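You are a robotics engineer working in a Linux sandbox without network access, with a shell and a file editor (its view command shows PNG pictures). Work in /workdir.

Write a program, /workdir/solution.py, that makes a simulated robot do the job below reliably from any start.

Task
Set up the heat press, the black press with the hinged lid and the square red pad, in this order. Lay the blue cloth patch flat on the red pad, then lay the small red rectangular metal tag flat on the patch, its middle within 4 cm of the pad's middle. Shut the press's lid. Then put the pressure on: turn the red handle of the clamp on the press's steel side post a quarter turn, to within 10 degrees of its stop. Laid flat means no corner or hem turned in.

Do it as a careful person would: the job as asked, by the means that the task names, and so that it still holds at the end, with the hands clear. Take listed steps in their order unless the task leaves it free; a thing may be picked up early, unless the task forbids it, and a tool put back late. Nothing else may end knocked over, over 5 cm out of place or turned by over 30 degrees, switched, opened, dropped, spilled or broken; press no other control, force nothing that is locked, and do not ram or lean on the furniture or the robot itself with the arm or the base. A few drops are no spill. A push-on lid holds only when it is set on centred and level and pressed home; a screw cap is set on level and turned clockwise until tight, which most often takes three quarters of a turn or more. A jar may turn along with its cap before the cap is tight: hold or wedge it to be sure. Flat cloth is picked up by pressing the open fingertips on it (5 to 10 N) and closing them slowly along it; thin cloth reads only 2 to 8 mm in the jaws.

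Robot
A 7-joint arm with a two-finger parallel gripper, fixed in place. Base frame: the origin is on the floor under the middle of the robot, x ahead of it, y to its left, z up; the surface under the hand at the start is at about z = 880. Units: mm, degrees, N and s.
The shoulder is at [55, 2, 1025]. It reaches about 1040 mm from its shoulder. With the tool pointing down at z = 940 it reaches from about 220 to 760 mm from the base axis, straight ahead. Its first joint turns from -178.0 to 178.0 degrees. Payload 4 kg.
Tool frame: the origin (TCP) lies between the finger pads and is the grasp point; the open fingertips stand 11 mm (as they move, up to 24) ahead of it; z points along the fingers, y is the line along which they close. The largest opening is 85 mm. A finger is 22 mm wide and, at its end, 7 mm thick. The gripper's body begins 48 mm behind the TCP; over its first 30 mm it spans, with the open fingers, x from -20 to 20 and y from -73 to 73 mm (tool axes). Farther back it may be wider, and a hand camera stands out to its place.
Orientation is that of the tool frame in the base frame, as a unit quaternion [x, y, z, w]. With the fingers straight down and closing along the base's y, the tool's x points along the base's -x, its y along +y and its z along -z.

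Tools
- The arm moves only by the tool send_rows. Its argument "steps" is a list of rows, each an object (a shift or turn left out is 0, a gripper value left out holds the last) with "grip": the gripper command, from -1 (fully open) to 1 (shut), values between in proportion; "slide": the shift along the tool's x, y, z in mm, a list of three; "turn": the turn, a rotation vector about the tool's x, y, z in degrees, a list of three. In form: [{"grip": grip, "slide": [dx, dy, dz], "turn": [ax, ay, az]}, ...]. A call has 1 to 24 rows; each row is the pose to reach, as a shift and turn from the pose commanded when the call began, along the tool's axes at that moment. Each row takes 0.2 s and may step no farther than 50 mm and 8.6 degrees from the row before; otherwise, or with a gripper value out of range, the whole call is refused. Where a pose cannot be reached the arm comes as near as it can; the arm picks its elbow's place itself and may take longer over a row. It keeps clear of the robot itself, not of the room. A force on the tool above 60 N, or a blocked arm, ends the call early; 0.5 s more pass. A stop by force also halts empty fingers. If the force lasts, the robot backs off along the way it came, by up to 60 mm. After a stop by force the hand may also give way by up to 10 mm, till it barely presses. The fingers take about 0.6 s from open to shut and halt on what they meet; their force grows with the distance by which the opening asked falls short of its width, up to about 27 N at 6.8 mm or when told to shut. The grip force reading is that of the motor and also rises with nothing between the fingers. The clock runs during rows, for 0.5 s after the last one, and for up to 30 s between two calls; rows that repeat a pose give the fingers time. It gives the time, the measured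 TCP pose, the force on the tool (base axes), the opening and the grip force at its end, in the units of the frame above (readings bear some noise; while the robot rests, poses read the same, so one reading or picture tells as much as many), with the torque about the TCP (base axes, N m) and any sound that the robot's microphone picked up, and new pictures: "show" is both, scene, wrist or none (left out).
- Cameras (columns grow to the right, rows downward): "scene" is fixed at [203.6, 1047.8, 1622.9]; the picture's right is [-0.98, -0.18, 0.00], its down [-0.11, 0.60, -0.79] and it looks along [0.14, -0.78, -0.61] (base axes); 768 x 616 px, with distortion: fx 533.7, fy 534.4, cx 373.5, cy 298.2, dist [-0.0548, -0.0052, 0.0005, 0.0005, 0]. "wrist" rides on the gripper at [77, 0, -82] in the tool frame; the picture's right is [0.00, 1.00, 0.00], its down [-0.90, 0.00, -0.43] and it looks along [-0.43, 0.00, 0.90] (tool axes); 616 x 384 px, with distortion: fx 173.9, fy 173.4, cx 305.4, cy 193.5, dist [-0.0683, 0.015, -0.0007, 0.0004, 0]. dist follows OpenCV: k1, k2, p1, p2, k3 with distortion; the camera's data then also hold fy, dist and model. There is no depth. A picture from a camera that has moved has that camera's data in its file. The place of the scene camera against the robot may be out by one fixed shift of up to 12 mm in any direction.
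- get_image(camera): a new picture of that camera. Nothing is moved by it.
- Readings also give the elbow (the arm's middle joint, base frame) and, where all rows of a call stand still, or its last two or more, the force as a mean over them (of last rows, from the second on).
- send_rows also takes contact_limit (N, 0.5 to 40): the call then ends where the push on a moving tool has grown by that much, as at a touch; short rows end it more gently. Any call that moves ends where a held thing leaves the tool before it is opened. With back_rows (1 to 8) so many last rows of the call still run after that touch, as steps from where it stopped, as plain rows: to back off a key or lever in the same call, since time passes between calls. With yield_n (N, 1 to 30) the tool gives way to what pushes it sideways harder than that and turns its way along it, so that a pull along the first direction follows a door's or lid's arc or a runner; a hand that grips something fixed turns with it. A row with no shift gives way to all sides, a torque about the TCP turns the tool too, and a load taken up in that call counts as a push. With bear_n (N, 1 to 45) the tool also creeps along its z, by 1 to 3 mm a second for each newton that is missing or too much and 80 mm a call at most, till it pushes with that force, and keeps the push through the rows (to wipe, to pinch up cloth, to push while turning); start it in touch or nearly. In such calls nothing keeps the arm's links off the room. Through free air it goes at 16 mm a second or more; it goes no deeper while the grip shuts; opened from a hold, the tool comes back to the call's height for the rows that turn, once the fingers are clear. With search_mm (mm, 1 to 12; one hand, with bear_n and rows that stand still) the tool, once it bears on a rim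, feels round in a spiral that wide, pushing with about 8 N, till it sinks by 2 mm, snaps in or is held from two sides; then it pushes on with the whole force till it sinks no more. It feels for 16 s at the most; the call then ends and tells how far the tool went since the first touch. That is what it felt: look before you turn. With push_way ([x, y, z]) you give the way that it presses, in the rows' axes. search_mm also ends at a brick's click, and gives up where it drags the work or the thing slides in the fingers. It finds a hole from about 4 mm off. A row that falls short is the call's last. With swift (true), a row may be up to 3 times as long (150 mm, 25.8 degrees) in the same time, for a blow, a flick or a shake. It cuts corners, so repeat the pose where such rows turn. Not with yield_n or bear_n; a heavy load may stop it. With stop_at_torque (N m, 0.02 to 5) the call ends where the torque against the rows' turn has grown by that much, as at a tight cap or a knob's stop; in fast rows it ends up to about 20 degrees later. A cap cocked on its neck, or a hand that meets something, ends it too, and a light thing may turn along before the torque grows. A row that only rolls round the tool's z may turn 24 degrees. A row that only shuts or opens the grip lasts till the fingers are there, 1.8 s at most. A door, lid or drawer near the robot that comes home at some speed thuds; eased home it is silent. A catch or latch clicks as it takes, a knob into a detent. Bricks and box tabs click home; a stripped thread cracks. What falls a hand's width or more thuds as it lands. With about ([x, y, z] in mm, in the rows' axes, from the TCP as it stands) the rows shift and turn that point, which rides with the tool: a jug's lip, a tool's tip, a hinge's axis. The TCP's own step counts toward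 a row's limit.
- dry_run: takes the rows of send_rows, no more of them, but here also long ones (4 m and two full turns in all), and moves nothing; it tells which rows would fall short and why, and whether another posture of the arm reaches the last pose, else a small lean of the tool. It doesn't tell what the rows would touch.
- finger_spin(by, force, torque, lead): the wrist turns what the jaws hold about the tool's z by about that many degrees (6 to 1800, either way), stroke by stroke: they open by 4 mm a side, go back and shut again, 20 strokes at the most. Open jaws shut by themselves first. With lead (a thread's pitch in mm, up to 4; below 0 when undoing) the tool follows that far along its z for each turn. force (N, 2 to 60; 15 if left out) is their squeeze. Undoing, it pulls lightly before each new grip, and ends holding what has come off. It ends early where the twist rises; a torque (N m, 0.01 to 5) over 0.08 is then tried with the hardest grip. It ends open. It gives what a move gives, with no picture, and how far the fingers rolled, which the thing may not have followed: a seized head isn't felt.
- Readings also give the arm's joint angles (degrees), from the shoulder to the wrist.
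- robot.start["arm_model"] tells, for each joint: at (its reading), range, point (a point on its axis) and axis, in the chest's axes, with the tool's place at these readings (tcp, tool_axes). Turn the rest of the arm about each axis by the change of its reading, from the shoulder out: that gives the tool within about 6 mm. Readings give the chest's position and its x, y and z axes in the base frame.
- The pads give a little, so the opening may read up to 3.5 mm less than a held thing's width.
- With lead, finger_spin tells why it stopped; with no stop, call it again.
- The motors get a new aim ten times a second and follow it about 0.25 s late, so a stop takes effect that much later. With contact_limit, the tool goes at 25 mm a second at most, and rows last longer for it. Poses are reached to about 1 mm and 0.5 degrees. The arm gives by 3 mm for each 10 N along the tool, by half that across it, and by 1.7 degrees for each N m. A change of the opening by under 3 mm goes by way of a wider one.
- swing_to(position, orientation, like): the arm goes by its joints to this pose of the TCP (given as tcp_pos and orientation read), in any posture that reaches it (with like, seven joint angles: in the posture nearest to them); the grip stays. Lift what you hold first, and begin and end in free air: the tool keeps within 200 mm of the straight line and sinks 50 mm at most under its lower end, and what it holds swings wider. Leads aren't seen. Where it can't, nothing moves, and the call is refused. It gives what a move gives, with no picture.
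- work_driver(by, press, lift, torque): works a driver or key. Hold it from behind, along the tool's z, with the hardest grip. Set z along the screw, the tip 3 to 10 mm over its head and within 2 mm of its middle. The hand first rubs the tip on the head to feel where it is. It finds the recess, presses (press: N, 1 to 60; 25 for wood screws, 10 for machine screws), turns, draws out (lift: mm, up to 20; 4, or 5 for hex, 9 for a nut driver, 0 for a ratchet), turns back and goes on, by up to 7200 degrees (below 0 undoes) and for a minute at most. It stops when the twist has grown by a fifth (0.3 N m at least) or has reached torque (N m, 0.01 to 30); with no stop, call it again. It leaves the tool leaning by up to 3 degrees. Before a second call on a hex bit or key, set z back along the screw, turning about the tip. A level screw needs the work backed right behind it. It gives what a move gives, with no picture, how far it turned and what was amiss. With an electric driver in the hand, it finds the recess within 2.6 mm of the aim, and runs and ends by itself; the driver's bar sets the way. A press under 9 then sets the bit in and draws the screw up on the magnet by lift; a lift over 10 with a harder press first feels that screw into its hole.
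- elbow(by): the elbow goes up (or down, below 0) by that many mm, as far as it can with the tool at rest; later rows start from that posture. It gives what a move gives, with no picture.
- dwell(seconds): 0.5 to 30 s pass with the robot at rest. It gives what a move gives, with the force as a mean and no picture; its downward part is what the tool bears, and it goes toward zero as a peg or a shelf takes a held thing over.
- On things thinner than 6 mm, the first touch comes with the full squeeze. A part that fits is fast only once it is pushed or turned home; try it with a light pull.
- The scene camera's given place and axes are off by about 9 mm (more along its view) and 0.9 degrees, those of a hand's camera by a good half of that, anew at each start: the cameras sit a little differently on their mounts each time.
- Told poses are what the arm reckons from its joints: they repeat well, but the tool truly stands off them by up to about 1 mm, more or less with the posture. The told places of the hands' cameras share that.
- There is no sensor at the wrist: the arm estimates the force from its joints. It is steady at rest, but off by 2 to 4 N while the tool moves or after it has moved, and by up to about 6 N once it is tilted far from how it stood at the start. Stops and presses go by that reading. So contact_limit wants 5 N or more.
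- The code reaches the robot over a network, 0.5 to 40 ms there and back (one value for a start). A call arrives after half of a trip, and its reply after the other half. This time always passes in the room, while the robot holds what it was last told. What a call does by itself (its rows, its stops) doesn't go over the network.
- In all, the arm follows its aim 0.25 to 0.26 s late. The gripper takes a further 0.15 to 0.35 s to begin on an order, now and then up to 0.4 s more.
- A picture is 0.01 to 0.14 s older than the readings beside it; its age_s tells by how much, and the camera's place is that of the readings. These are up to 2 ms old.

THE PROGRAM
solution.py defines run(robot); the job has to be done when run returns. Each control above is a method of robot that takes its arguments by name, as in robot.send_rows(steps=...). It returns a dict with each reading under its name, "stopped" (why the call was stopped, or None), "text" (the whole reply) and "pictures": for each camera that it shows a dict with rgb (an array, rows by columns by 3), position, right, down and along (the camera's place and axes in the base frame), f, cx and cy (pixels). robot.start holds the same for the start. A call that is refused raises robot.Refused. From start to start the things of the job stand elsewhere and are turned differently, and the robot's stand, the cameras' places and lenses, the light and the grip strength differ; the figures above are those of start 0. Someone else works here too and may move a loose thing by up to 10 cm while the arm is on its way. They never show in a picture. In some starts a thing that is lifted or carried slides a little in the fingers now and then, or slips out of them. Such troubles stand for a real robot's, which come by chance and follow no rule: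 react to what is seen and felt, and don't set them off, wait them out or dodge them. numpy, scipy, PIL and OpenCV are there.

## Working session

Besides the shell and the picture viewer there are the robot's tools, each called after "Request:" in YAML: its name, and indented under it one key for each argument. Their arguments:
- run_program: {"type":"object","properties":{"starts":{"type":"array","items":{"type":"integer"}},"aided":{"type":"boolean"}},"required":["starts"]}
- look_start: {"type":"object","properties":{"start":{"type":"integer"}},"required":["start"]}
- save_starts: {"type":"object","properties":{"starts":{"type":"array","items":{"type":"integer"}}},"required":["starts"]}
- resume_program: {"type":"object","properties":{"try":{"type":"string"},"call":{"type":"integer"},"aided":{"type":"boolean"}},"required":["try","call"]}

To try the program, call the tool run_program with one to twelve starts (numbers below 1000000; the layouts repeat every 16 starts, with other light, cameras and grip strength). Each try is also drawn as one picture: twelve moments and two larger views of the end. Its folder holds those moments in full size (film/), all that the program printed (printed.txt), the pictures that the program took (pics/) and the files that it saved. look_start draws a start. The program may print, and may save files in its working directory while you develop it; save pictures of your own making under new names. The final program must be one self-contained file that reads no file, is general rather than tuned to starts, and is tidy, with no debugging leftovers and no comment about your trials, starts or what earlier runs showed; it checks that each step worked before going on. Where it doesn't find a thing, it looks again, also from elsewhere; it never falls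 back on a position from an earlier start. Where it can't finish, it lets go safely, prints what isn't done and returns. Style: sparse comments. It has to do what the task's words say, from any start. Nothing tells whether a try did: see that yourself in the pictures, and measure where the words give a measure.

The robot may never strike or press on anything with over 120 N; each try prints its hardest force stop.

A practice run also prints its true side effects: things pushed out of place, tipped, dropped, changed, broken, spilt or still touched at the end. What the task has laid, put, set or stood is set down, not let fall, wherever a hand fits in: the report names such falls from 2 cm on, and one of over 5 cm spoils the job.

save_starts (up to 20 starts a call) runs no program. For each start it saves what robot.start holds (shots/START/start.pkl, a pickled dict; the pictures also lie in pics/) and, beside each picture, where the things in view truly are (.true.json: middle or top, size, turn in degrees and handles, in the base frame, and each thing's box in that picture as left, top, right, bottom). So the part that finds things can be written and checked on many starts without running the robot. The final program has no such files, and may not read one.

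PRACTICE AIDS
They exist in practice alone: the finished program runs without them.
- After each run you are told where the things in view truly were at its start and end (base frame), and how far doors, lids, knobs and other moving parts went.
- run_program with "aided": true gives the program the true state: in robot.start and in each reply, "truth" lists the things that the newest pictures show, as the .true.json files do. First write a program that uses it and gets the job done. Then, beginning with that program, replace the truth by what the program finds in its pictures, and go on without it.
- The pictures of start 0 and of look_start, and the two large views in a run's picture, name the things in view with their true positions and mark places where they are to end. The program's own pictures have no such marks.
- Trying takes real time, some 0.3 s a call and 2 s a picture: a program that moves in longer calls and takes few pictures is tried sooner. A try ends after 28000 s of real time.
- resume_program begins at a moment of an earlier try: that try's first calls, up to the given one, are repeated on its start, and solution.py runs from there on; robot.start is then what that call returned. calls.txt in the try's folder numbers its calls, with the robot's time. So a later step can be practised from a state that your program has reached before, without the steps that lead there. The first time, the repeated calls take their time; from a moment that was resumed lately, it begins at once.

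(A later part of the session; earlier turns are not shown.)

View /workdir/pics/m_scene_0.png

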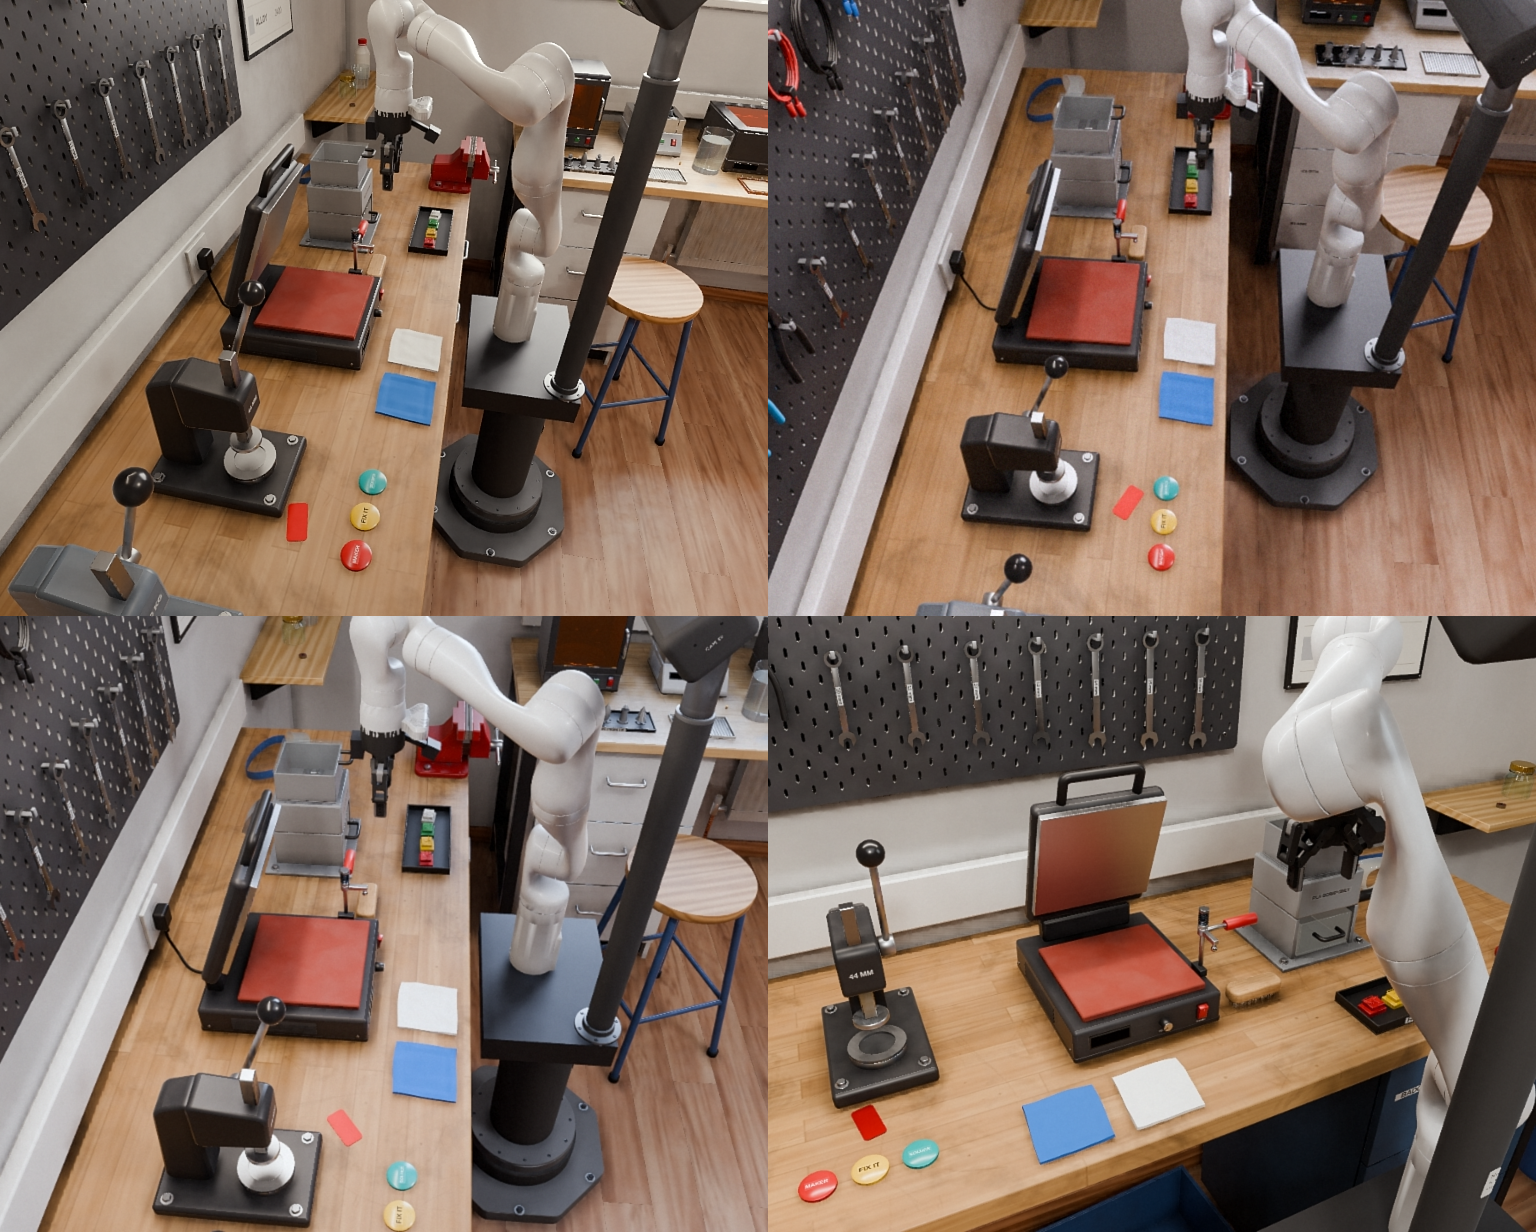

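View /workdir/pics/m_scene_1.png

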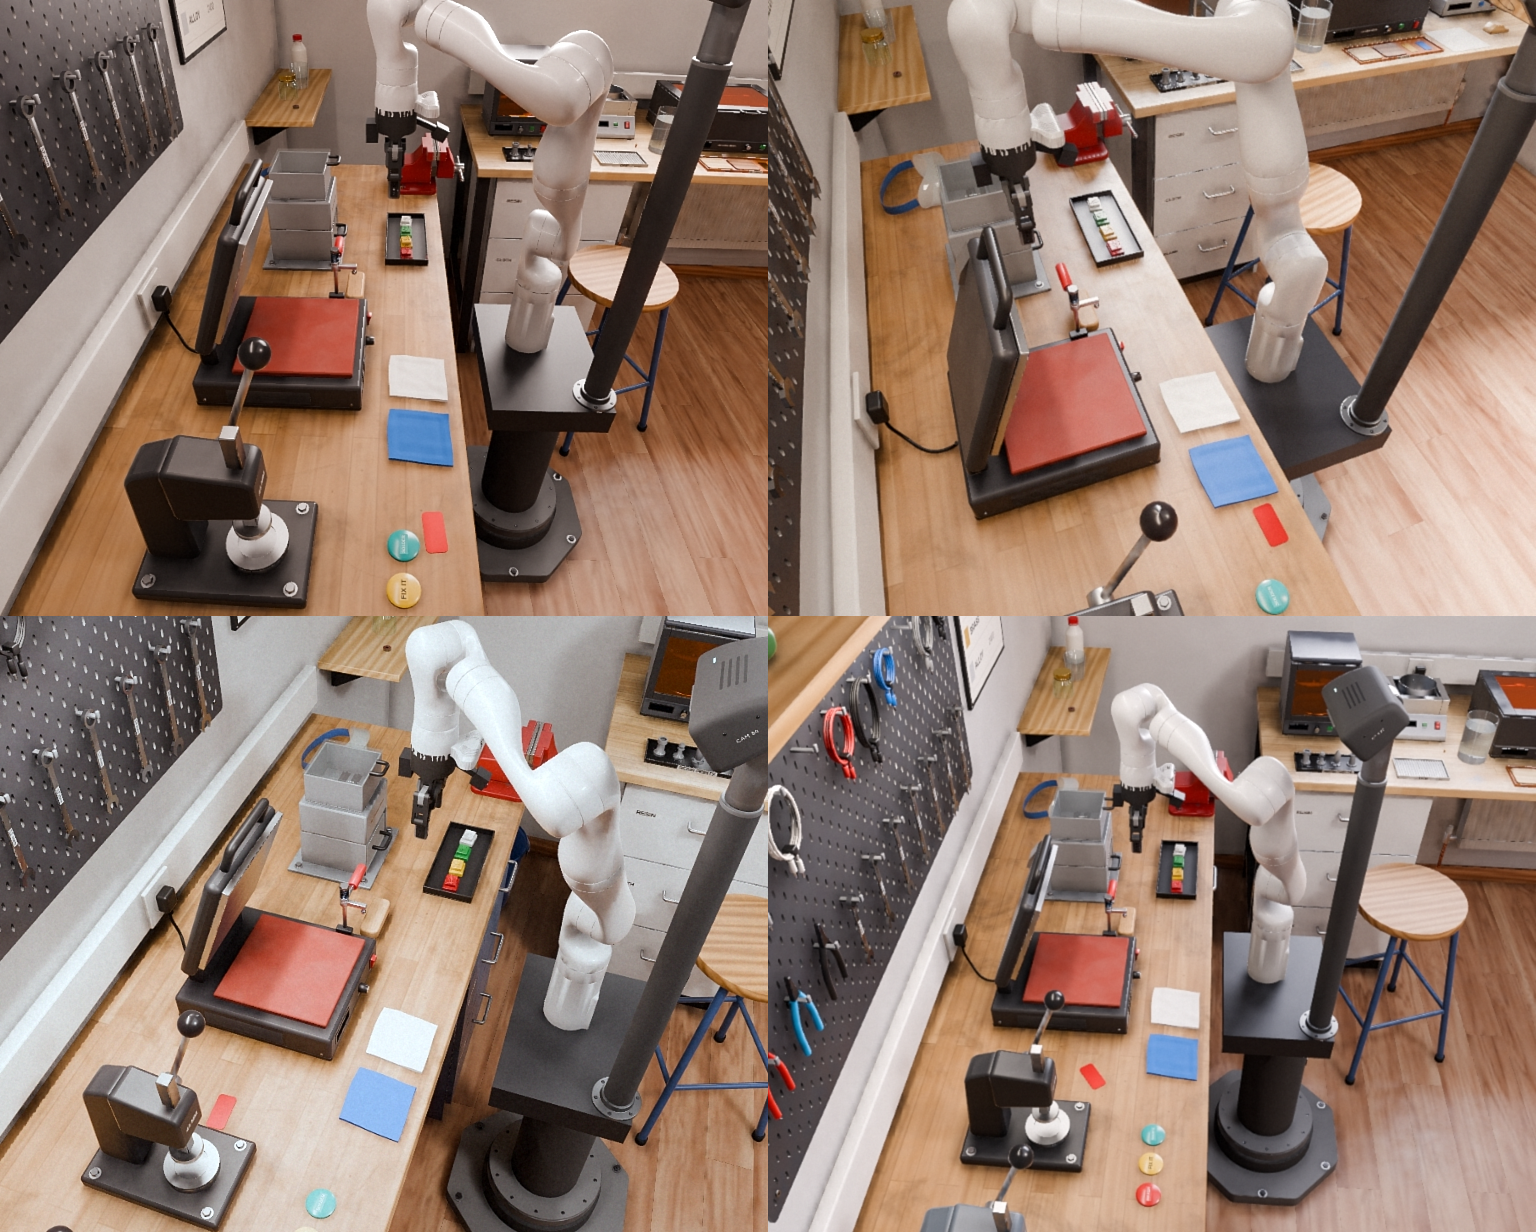

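View /workdir/pics/m_scene_2.png

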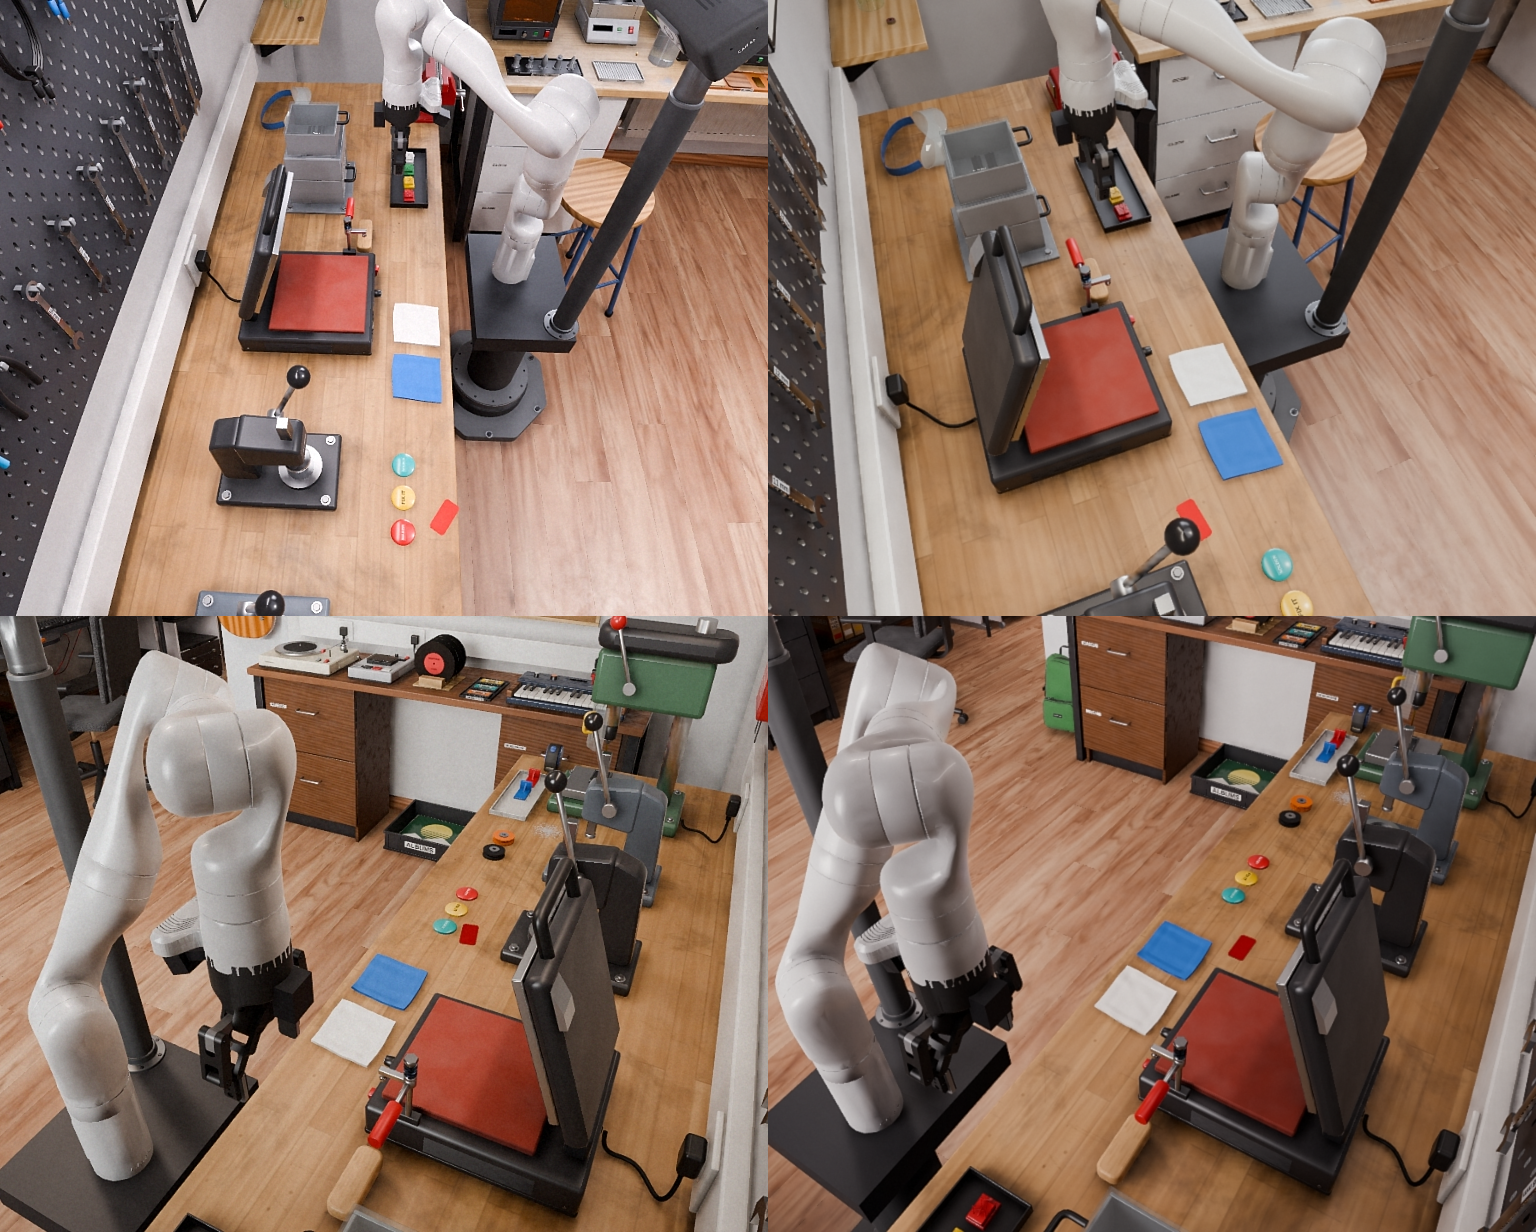

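View /workdir/pics/m_scene_3.png

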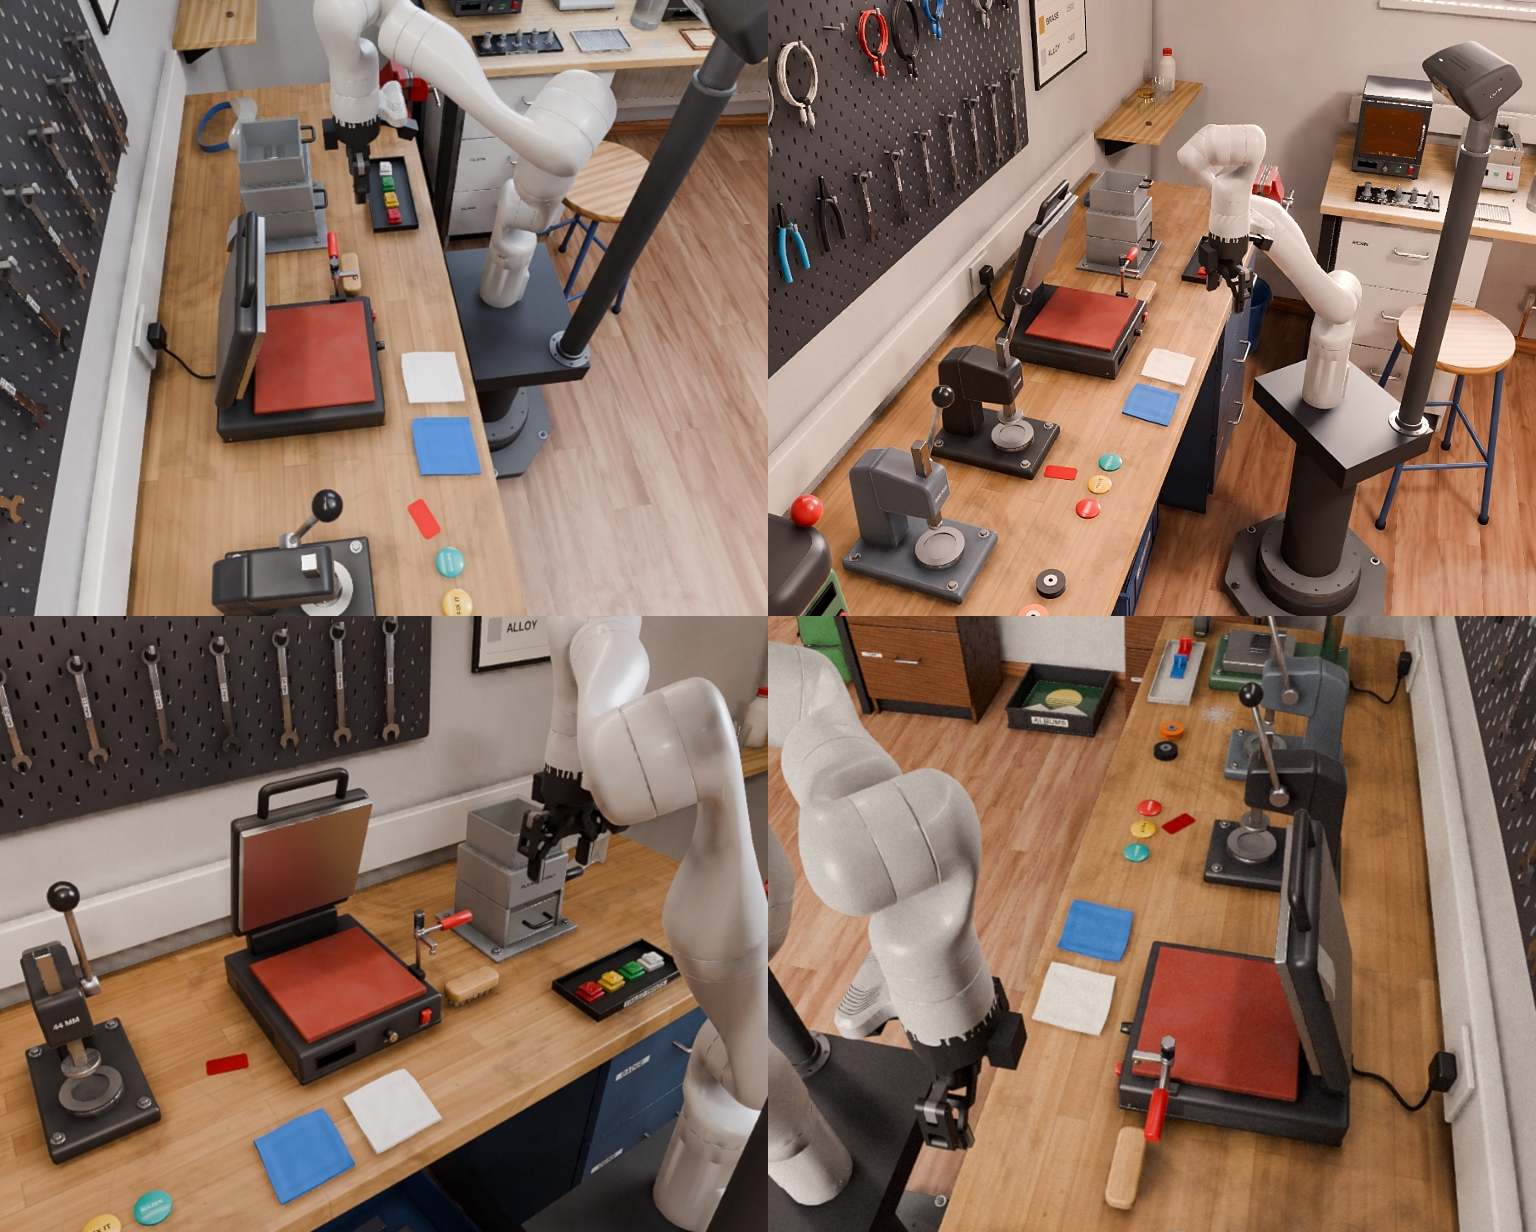

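View /workdir/pics/m_wrist_1.png

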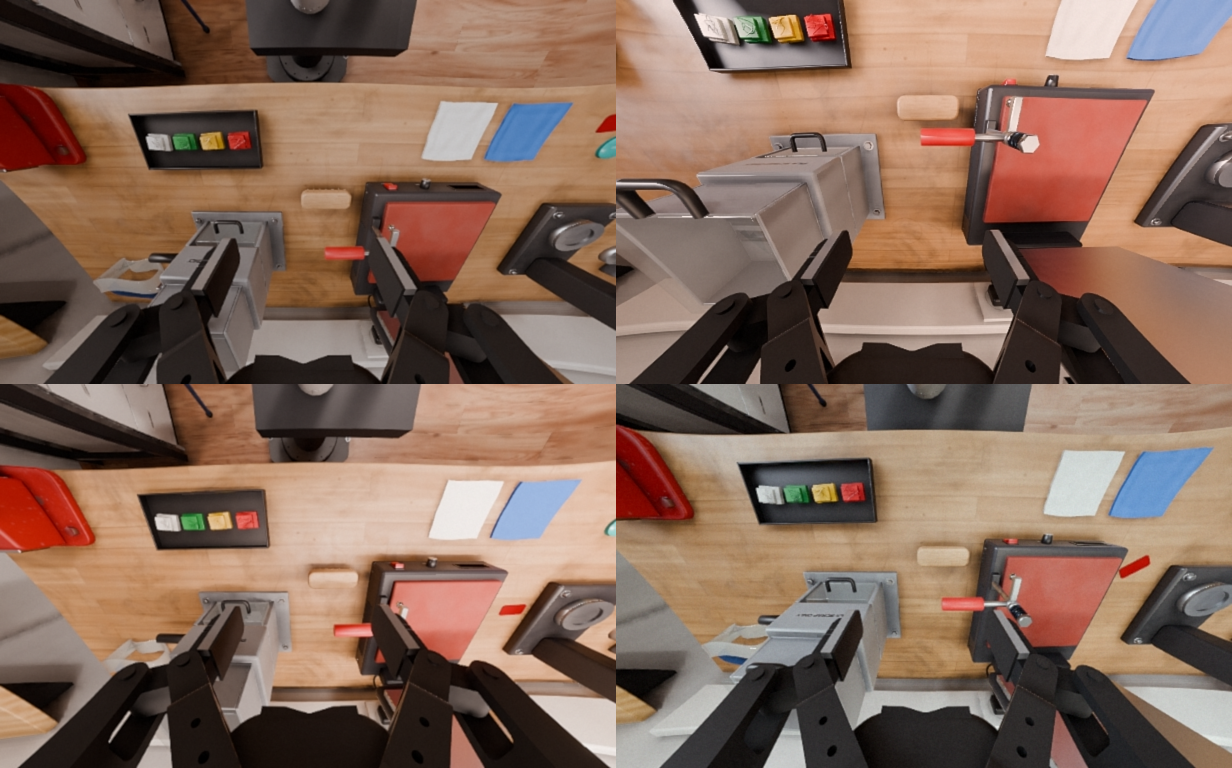

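View /workdir/pics/m_wrist_3.png

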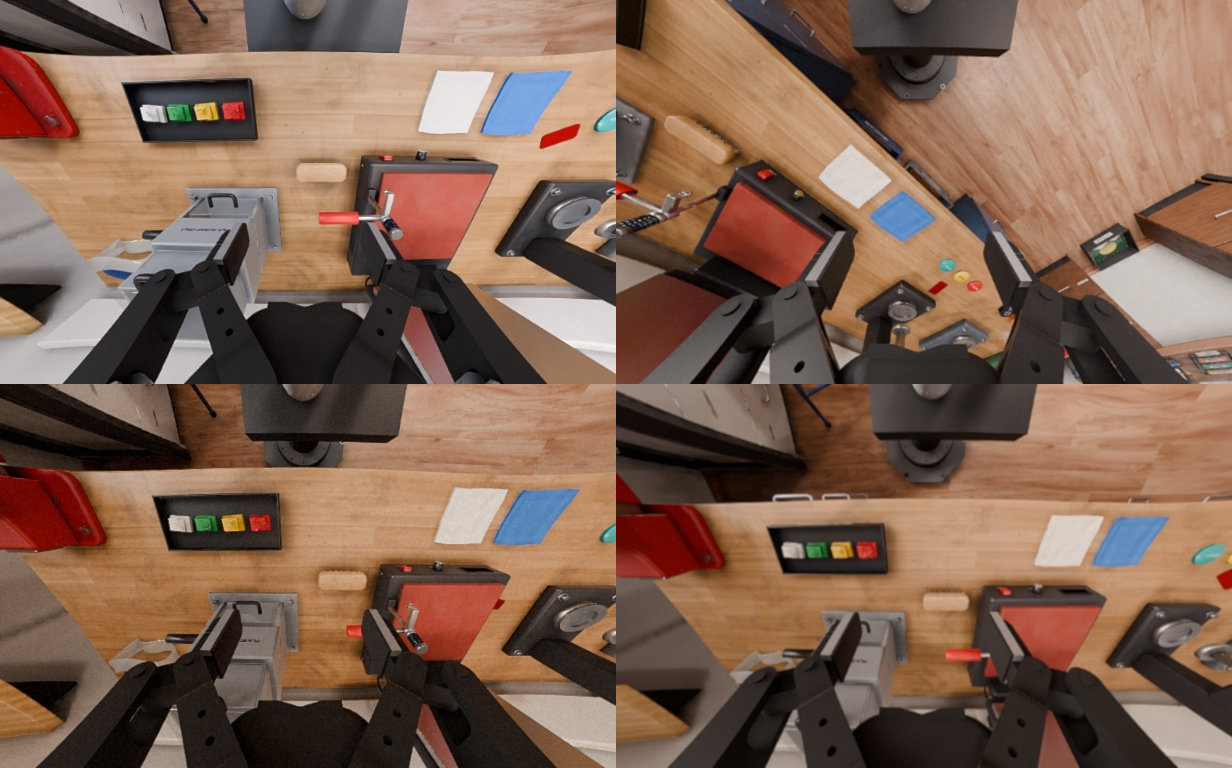

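```bash
cd /workdir; python3 - <<'E'
import json,pickle
from PIL import Image
for c in ('wrist','scene'):
  for t in json.load(open(f'shots/13/pics/000_{c}.true.json'))['things']:
    if 'heat' not in t['name']: print(t)
for i in range(16):
    s=pickle.load(open(f'shots/{i}/start.pkl','rb'))
    print(i,s['joint angles'],s['elbow'], s['pictures']['wrist']['dist'], s['pictures']['wrist']['cx'], s['pictures']['wrist']['position']-s['tcp_pos'])
a=Image.fromarray(pickle.load(open(f'shots/3/start.pkl','rb'))['pictures']['scene']['rgb']).crop((230,130,530,460)).resize((900,990),Image.LANCZOS)
b=Image.fromarray(pickle.load(open(f'shots/10/start.pkl','rb'))['pictures']['scene']['rgb']).crop((340,230,640,616)).resize((770,990),Image.LANCZOS)
m=Image.new('RGB',(1670,990)); m.paste(a,(0,0)); m.paste(b,(900,0)); m.save('pics/z.png')
E
```

```text
{'name': 'blue cloth patch', 'centre': [510.0, -19.0, 883.0], 'corners': [[513.0, 55.0, 883.0], [443.0, -15.0, 886.0], [506.0, -91.0, 884.0], [577.0, -21.0, 885.0]], 'top_z': 886.0, 'own_corners': [[513.0, 55.0, 883.0], [443.0, -15.0, 886.0], [506.0, -91.0, 884.0], [577.0, -21.0, 885.0]], 'lies_open': 1.0, 'box': [253, 191, 319, 243]}
{'name': 'red aluminium tag', 'centre': [751.0, 72.0, 881.0], 'size': [60.0, 30.0, 2.0], 'yaw': -37.0, 'tilt': 0, 'foot_top_z': [880.0, 882.0], 'box': [312, 281, 332, 295]}
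{'name': 'white cloth patch', 'centre': [418.0, -111.0, 883.0], 'corners': [[421.0, -37.0, 884.0], [350.0, -107.0, 883.0], [414.0, -183.0, 883.0], [485.0, -113.0, 883.0]], 'top_z': 885.0, 'own_corners': [[421.0, -37.0, 884.0], [350.0, -107.0, 883.0], [414.0, -183.0, 883.0], [485.0, -113.0, 883.0]], 'lies_open': 1.0, 'box': [203, 144, 276, 208]}
{'name': 'teal button badge', 'centre': [658.0, 92.0, 883.0], 'size': [44.0, 44.0, 6.0], 'yaw': -135.0, 'tilt': 0, 'foot_top_z': [880.0, 886.0], 'box': [323, 258, 340, 272]}
{'name': 'badge press lever', 'centre': [775.0, -54.0, 1146.0], 'handles': [[757.0, -35.0, 1215.0]], 'moves': 'turns', 'axis': [-0.71, -0.71, 0.0], 'pivot': [802.0, -75.0, 1055.0], 'now': -0.0, 'shut_open': [0.0, 80.0]}
{'name': 'yellow button badge', 'centre': [700.0, 134.0, 883.0], 'size': [44.0, 44.0, 6.0], 'yaw': -135.0, 'tilt': 0, 'foot_top_z': [880.0, 886.0], 'box': [337, 270, 354, 283]}
{'name': 'badge press ram', 'centre': [806.0, -28.0, 1036.0], 'moves': 'slides', 'axis': [0.0, 0.0, -1.0], 'now': -0.0, 'shut_open': [0.0, 43.0], 'box': [276, 324, 295, 347]}
{'name': 'blue cloth patch', 'centre': [510.0, -19.0, 883.0], 'corners': [[513.0, 55.0, 883.0], [443.0, -15.0, 886.0], [506.0, -91.0, 884.0], [577.0, -21.0, 885.0]], 'top_z': 886.0, 'own_corners': [[513.0, 55.0, 883.0], [443.0, -15.0, 886.0], [506.0, -91.0, 884.0], [577.0, -21.0, 885.0]], 'lies_open': 1.0, 'box': [354, 382, 413, 427]}
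{'name': 'red aluminium tag', 'centre': [751.0, 72.0, 881.0], 'size': [60.0, 30.0, 2.0], 'yaw': -37.0, 'tilt': 0, 'foot_top_z': [880.0, 882.0], 'box': [276, 465, 310, 481]}
{'name': 'white cloth patch', 'centre': [418.0, -111.0, 883.0], 'corners': [[421.0, -37.0, 884.0], [350.0, -107.0, 883.0], [414.0, -183.0, 883.0], [485.0, -113.0, 883.0]], 'top_z': 885.0, 'own_corners': [[421.0, -37.0, 884.0], [350.0, -107.0, 883.0], [414.0, -183.0, 883.0], [485.0, -113.0, 883.0]], 'lies_open': 1.0, 'box': [373, 348, 427, 387]}
{'name': 'teal button badge', 'centre': [658.0, 92.0, 883.0], 'size': [44.0, 44.0, 6.0], 'yaw': -135.0, 'tilt': 0, 'foot_top_z': [880.0, 886.0], 'box': [330, 454, 354, 472]}
{'name': 'badge press lever', 'centre': [775.0, -54.0, 1146.0], 'handles': [[757.0, -35.0, 1215.0]], 'moves': 'turns', 'axis': [-0.71, -0.71, 0.0], 'pivot': [802.0, -75.0, 1055.0], 'now': -0.0, 'shut_open': [0.0, 80.0], 'box': [238, 286, 265, 346]}
{'name': 'yellow button badge', 'centre': [700.0, 134.0, 883.0], 'size': [44.0, 44.0, 6.0], 'yaw': -135.0, 'tilt': 0, 'foot_top_z': [880.0, 886.0], 'box': [319, 475, 343, 494]}
{'name': 'badge press ram', 'centre': [806.0, -28.0, 1036.0], 'moves': 'slides', 'axis': [0.0, 0.0, -1.0], 'now': -0.0, 'shut_open': [0.0, 43.0], 'box': [227, 337, 256, 426]}
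0 [-112.0, -29.3, -70.0, 89.9, -27.8, 99.6, -140.4] [130.1, 199.0, 1388.9] [-0.0683  0.015  -0.0007  0.0004  0.    ] 305.4 [-77.1   0.3  80.7]
1 [-117.1, -28.6, -70.7, 89.8, -27.2, 99.2, -135.9] [145.1, 188.1, 1391.0] [-0.0683  0.015  -0.0007  0.0004  0.    ] 305.4 [-77.1   0.1  80.5]
2 [-111.9, -26.5, -72.4, 90.0, -25.6, 97.9, -142.3] [123.1, 183.1, 1398.7] [-0.0683  0.015  -0.0007  0.0004  0.    ] 305.4 [-77.6  -0.3  80.6]
3 [-115.7, -30.4, -69.2, 89.9, -28.7, 100.3, -136.1] [146.2, 201.0, 1385.1] [-0.0683  0.015  -0.0007  0.0004  0.    ] 305.4 [-76.5  -0.8  80.5]
4 [-115.9, -30.3, -69.2, 89.9, -28.7, 100.4, -136.0] [146.9, 200.1, 1384.8] [-0.0683  0.015  -0.0007  0.0004  0.    ] 305.4 [-76.4   0.3  80.5]
5 [-2.6, 17.7, 22.7, 70.8, -6.8, 92.7, -156.0] [189.9, -12.0, 1425.0] [-0.0683  0.015  -0.0007  0.0004  0.    ] 305.4 [-76.9  -0.8  80.4]
6 [-116.9, -29.0, -70.5, 90.0, -27.5, 99.4, -135.8] [146.1, 190.9, 1390.2] [-0.0683  0.015  -0.0007  0.0004  0.    ] 305.4 [-77.5   0.3  80.6]
7 [-114.6, -29.6, -69.8, 89.9, -28.1, 99.8, -137.6] [140.1, 198.0, 1388.0] [-0.0683  0.015  -0.0007  0.0004  0.    ] 305.4 [-77.6  -0.7  80.6]
8 [-114.3, -30.0, -69.4, 89.9, -28.5, 100.2, -137.7] [140.1, 201.0, 1386.1] [-0.0683  0.015  -0.0007  0.0004  0.    ] 305.4 [-77.7  -0.1  80.7]
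9 [-114.4, -30.1, -69.3, 89.9, -28.6, 100.2, -137.5] [141.1, 201.0, 1385.9] [-0.0683  0.015  -0.0007  0.0004  0.    ] 305.4 [-77.2  -0.8  80.7]
10 [-116.0, -30.2, -69.4, 89.9, -28.6, 100.3, -135.9] [145.9, 199.0, 1385.1] [-0.0683  0.015  -0.0007  0.0004  0.    ] 305.4 [-76.8  -1.   80.5]
11 [-114.9, -30.1, -69.4, 89.9, -28.6, 100.2, -137.1] [141.9, 200.1, 1386.2] [-0.0683  0.015  -0.0007  0.0004  0.    ] 305.4 [-77.1  -0.6  80.5]
12 [-114.0, -30.4, -69.2, 89.9, -28.8, 100.4, -137.8] [140.0, 203.0, 1384.9] [-0.0683  0.015  -0.0007  0.0004  0.    ] 305.4 [-77.5  -0.5  80.7]
13 [128.2, -49.0, 53.8, 92.6, 42.1, 114.6, 114.1] [261.0, -241.9, 1304.9] [-0.0683  0.015  -0.0007  0.0004  0.    ] 305.4 [-76.5   0.1  80.8]
14 [-112.3, -28.4, -70.9, 89.9, -27.0, 99.0, -140.8] [128.7, 194.0, 1391.9] [-0.0683  0.015  -0.0007  0.0004  0.    ] 305.4 [-77.4   0.7  81. ]
15 [-116.8, -29.0, -70.3, 89.9, -27.6, 99.5, -135.9] [146.1, 191.1, 1389.9] [-0.0683  0.015  -0.0007  0.0004  0.    ] 305.4 [-76.1  -0.2  80.6]
```

View /workdir/pics/z.png

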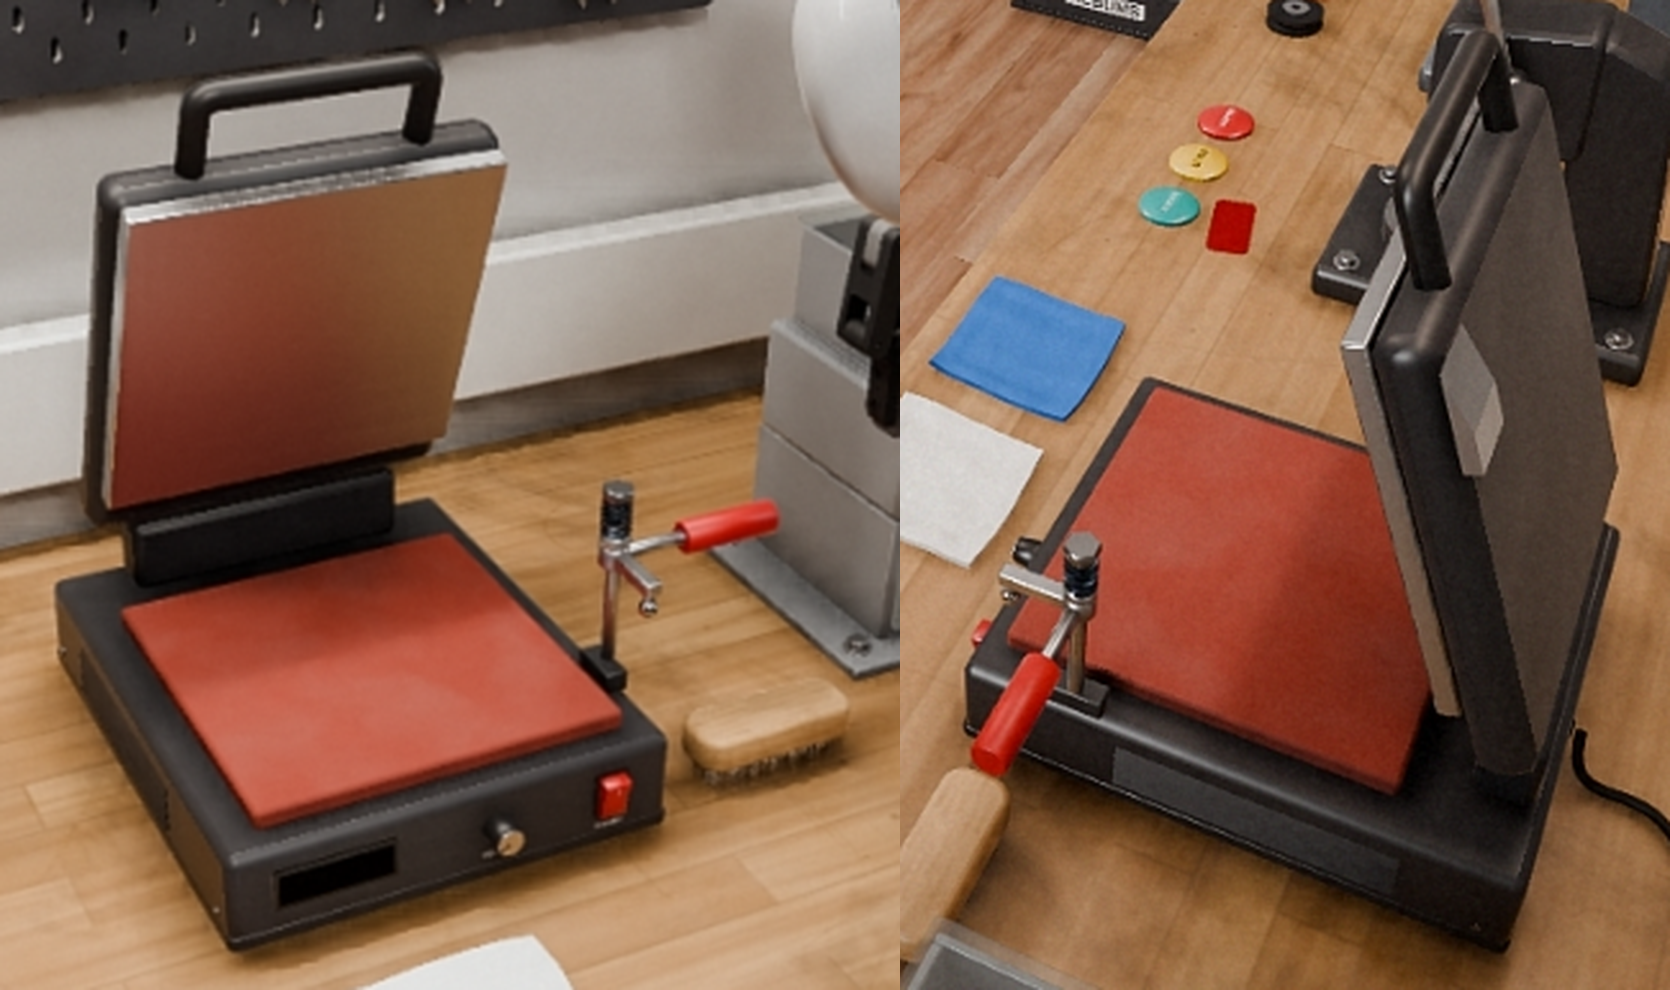

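```bash
mkdir -p /workdir/dev; cd /workdir; cat > dev/base.py <<'E'
import numpy as np, cv2
from scipy.spatial.transform import Rotation as Rot, Slerp
np.set_printoptions(precision=1, suppress=True, linewidth=160)
UP=np.array([0,0,1.])
def unit(v): return np.asarray(v,float)/np.linalg.norm(v)
def frame(xdir, zdir=(0,0,-1.)):
    z=unit(zdir); x=unit(np.asarray(xdir,float)-z*np.dot(xdir,z)); return np.column_stack([x,np.cross(z,x),z])
def rot(axis,deg): return Rot.from_rotvec(unit(axis)*np.radians(deg)).as_matrix()
def cmd(w): return float(np.clip(1-2*w/85.,-1,1))
class Arm:
    def __init__(s,robot): s.r=robot; s.take(robot.start,'start'); s.truth={}; s.upd(robot.start)
    def upd(s,r):
        for t in r.get('truth',[]) or []: s.truth[t['name']]=t
    def take(s,r,tag=''):
        s.last=r; s.p=np.array(r['tcp_pos'],float); s.R=Rot.from_quat(r['orientation']).as_matrix()
        if hasattr(s,'truth'): s.upd(r)
        extra=[l for l in r['text'].split('\n') if not l.startswith(('t:','tcp_pos','orientation','wrist_force','moment','opening','grip_force','joint angles','elbow','chest'))]
        print(f"{tag} t={r['t']} p={s.p} F={r['wrist_force']} M={r['moment']} o={r['opening']} g={r['grip_force']} q={r['joint angles']} {r['stopped']} {extra}")
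        return r
    def rows(s,poses,grips=None):
        out=[]
        for i,(p,R) in enumerate(poses):
            row={'slide':(s.R.T@(p-s.p)).tolist(),'turn':np.degrees(Rot.from_matrix(s.R.T@R).as_rotvec()).tolist()}
            if grips is not None: row['grip']=float(grips[i] if np.ndim(grips) else grips)
            out.append(row)
        return out
    def path(s,poses,grip=None,tag='',**kw):
        for i in range(0,len(poses),24):
            g=grip if grip is None or not np.ndim(grip) else grip[i:i+24]
            k=dict(kw)
            if i+24<len(poses): k.pop('show',None)
            r=s.take(s.r.send_rows(steps=s.rows(poses[i:i+24],g),**k),tag)
            if r['stopped']: break
        return r
    def move(s,p,R=None,grip=None,step=40,tag='',hold=0,**kw):
        p=np.asarray(p,float); R=s.R if R is None else R
        rv=Rot.from_matrix(s.R.T@R).as_rotvec()
        n=int(max(1,np.ceil(np.linalg.norm(p-s.p)/step),np.ceil(np.degrees(np.linalg.norm(rv))/7.5)))
        poses=[(s.p+(p-s.p)*k/n, s.R@Rot.from_rotvec(rv*k/n).as_matrix()) for k in range(1,n+1)]
        return s.path(poses+[poses[-1]]*hold,grip,tag,**kw)
    def still(s,grips,tag='',**kw):
        return s.take(s.r.send_rows(steps=[{'grip':float(g)} for g in grips],**kw),tag)
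    def look(s,c):
        r=s.r.get_image(camera=c); s.upd(r); return r
def press_frame(t):
    o=np.array(t['top'],float); a=np.radians(t['yaw']+90); u=np.array([np.cos(a),np.sin(a),0]); return o,u,np.cross(UP,u)
E
cat > dev/e1.py <<'E'
def run(robot):
    a=Arm(robot)
    o,u,v=press_frame(a.truth['heat press pad'])
    c=np.array(a.truth['blue cloth patch']['centre'])
    R=frame(-u)
    a.move(a.p+[0,0,60],tag='up')
    a.move(o-u*120+UP*220,R,show='both',tag='look')
    a.move(c+UP*100,R,grip=cmd(40),show='both',tag='over')
    a.move(c+UP*35,R,tag='near',hold=2)
    a.move(c+UP*10,R,step=3,contact_limit=6,tag='touch',show='wrist')
    a.still([cmd(40)]*4,bear_n=7,tag='bear')
    a.still(list(np.linspace(cmd(40),1,12))+[1,1],bear_n=7,tag='pinch',show='both')
    print(a.truth['blue cloth patch'])
    a.move(a.p+UP*140,R,step=20,tag='lift',show='both')
    print(a.truth['blue cloth patch'])
    R2=frame(-u,rot(v,-8)@-UP)
    print(R2)
    a.move(o-u*10+UP*90,R2,step=25,tag='carry',show='both')
    print(a.truth['blue cloth patch'])
    a.move(o-u*10+UP*45,R2,step=8,tag='lower',show='both')
    print(a.truth['blue cloth patch'])
    a.move(o-u*10+UP*15,R2,step=3,contact_limit=5,tag='touch',show='both')
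    print(a.truth['blue cloth patch'])
    a.still(list(np.linspace(1,cmd(40),10)),tag='open',show='both')
    print(a.truth['blue cloth patch'])
    a.move(a.p-a.R[:,2]*80,step=15,tag='off',show='both')
    print(a.truth['blue cloth patch'])
E
cat dev/base.py dev/e1.py > solution.py
```

```text
(no output)
```

Request:
run_program:
  starts: [14]
  aided: true

```text
start 14: the program crashed; ended at 10 s after 7 calls; force stops 0; side effects: none; picture: runs/002_start14/film.png
truly, at the start (base frame, mm): blue cloth patch middle [324.0, 447.0, 883.0], its own corners [[274.0, 501.0, 883.0], [274.0, 402.0, 886.0], [372.0, 394.0, 884.0], [372.0, 493.0, 885.0]], 100% lying open; heat press pad top [535.0, 280.0, 952.0], turned -90.0 degrees; red aluminium tag middle [522.0, 470.0, 881.0], turned -106.0 degrees; heat press lid middle [630.0, 280.0, 1102.0], turned to 70.0 degrees (shut 0.0, open 70.0); heat press clamp lever middle [476.0, 119.0, 1014.0], turned to 0.0 degrees (shut 0.0, open 90.0); heat press clamp sleeve middle [480.0, 164.0, 1024.0], slid to -0.0 (shut 0.0, open 10.0); scrap granulator lid middle [574.0, -110.0, 1106.0], turned to -0.0 degrees (shut 0.0, open 100.0); red failed print middle [340.0, -75.0, 893.0], turned -88.0 degrees; swarf brush middle [450.0, 80.0, 897.0], turned -90.0 degrees; yellow failed print middle [340.0, -125.0, 893.0], turned -87.0 degrees; failed prints tray middle [340.0, -150.0, 889.0], turned -90.0 degrees; heat press power switch middle [417.0, 195.0, 915.0], turned to -0.0 degrees (shut 0.0, open 24.0); green failed print middle [340.0, -175.0, 893.0], turned -91.0 degrees; scrap granulator flake box middle [571.0, -110.0, 915.0], slid to 0.0 (shut 0.0, open 100.0); white failed print middle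 [340.0, -225.0, 893.0], turned -96.0 degrees; heat press heat dial middle [412.0, 260.0, 917.0], turned to 0.0 degrees (shut 0.0, open 240.0)
truly, at the end (base frame, mm): blue cloth patch middle [324.0, 447.0, 883.0], its own corners [[274.0, 501.0, 883.0], [274.0, 402.0, 886.0], [372.0, 394.0, 884.0], [372.0, 493.0, 885.0]], 100% lying open; red aluminium tag middle [522.0, 470.0, 881.0], turned -106.0 degrees; heat press lid middle [630.0, 280.0, 1102.0], turned to 70.0 degrees (shut 0.0, open 70.0); heat press clamp lever middle [476.0, 119.0, 1014.0], turned to 0.0 degrees (shut 0.0, open 90.0); white cloth patch middle [324.0, 317.0, 883.0], its own corners [[274.0, 371.0, 884.0], [274.0, 272.0, 883.0], [372.0, 264.0, 883.0], [373.0, 363.0, 883.0]], 100% lying open; heat press heat dial middle [412.0, 260.0, 917.0], turned to 0.0 degrees (shut 0.0, open 240.0); heat press power switch middle [417.0, 195.0, 915.0], turned to -0.0 degrees (shut 0.0, open 24.0); heat press middle [560.0, 277.0, 967.0], turned -90.0 degrees; heat press clamp sleeve middle [480.0, 164.0, 1024.0], slid to -0.0 (shut 0.0, open 10.0); teal button badge middle [350.0, 630.0, 883.0], turned -90.0 degrees; badge press lever middle [536.0, 610.0, 1146.0], turned to -0.0 degrees (shut 0.0, open 80.0); yellow button badge middle [350.0, 690.0, 883.0], turned -90.0 degrees; badge press ram middle [540.0, 650.0, 1036.0], slid to -0.0 (shut 0.0, open 43.0); swarf brush middle [450.0, 80.0, 897.0], turned -90.0 degrees; red button badge middle [350.0, 750.0, 883.0], turned -90.0 degrees
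truly, parts that move: heat press lid turns from 0 (shut) to 70 (open) degrees: 70 at the start, 70 to 70 on the way, 70 at the end; heat press clamp lever turns from 0 (shut) to 90 (open) degrees: 0 at the start, 0 to 0 on the way, 0 at the end; heat press clamp sleeve slides from 0 (shut) to 10 (open) mm: -0 at the start, -0 to -0 on the way, -0 at the end; scrap granulator lid turns from 0 (shut) to 100 (open) degrees: -0 at the start, -0 to -0 on the way, -0 at the end; heat press power switch turns from 0 (shut) to 24 (open) degrees: -0 at the start, -0 to -0 on the way, -0 at the end; scrap granulator flake box slides from 0 (shut) to 100 (open) mm: 0 at the start, 0 to 0 on the way, 0 at the end; heat press heat dial turns from 0 (shut) to 240 (open) degrees: 0 at the start, 0 to 0 on the way, 0 at the end; badge press lever turns from 0 (shut) to 80 (open) degrees: -0 at the start, -0 to -0 on the way, -0 at the end
by 25.0 mm and 0.0 degrees)', "joints allow a turn about the tool's z of: [0.0, -360.0]"]
over t=5.0 p=[ 378.6  325.3 1099.5] F=[0.0, -1.6, 0.6] M=[0.37, -0.1, -0.05] o=40.4 g=0.0 q=[-97.5, -53.9, -68.5, 71.9, -58.5, 117.2, -175.4] None ['out of reach, approached as far as the arm can: row 4 (row 4: joint 6, 7 at its end (1 is at the shoulder); short by 36.0 mm and 0.0 degrees)', "joints allow a turn about the tool's z of: [0.0, -360.0]"]
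near t=6.2 p=[ 360.6  363.8 1038.8] F=[0.9, -0.4, 0.2] M=[0.12, 0.06, 0.0] o=40.4 g=0.1 q=[-94.2, -63.7, -64.7, 77.8, -66.7, 117.6, -175.5] None ['out of reach, approached as far as the arm can: row 3 (row 3: joint 6, 7 at its end (1 is at the shoulder); short by 38.0 mm and 1.0 degrees)', "joints allow a turn about the tool's z of: [0.0, -360.0]"]
touch t=9.3 p=[ 352.   379.1 1007.1] F=[0.6, 0.4, 1.0] M=[-0.04, 0.1, 0.01] o=40.4 g=0.1 q=[-92.4, -68.0, -63.9, 81.2, -70.3, 116.9, -175.4] None ['out of reach, approached as far as the arm can: row 13 (row 13: joint 6, 7 at its end (1 is at the shoulder); short by 4.0 mm and 0.0 degrees)', "joints allow a turn about the tool's z of: [0.0, -360.0]"]
touch t=10.2 p=[350.3 382.7 999.3] F=[0.8, -0.5, 0.5] M=[-0.01, 0.09, 0.09] o=40.4 g=0.0 q=[-92.3, -69.5, -63.2, 81.8, -71.7, 117.3, -175.4] None ['out of reach, approached as far as the arm can: row 1 (row 1: joint 6, 7 at its end (1 is at the shoulder); short by 29.0 mm and 1.0 degrees)', "joints allow a turn about the tool's z of: [0.0, -360.0]"]
Traceback (most recent call last):
  File "solution.py", line 56, in run
    a.move(c+UP*10,R,step=3,contact_limit=6,tag='touch',show='wrist')
    ~~~~~~^^^^^^^^^^^^^^^^^^^^^^^^^^^^^^^^^^^^^^^^^^^^^^^^^^^^^^^^^^^
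  File "solution.py", line 40, in move
    return s.path(poses+[poses[-1]]*hold,grip,tag,**kw)
           ~~~~~~^^^^^^^^^^^^^^^^^^^^^^^^^^^^^^^^^^^^^^
  File "solution.py", line 32, in path
    r=s.take(s.r.send_rows(steps=s.rows(poses[i:i+24],g),**k),tag)
             ~~~~~~~~~~~~~^^^^^^^^^^^^^^^^^^^^^^^^^^^^^^^^^^^
Refused: row 1 steps farther than a row can; nothing moved
```

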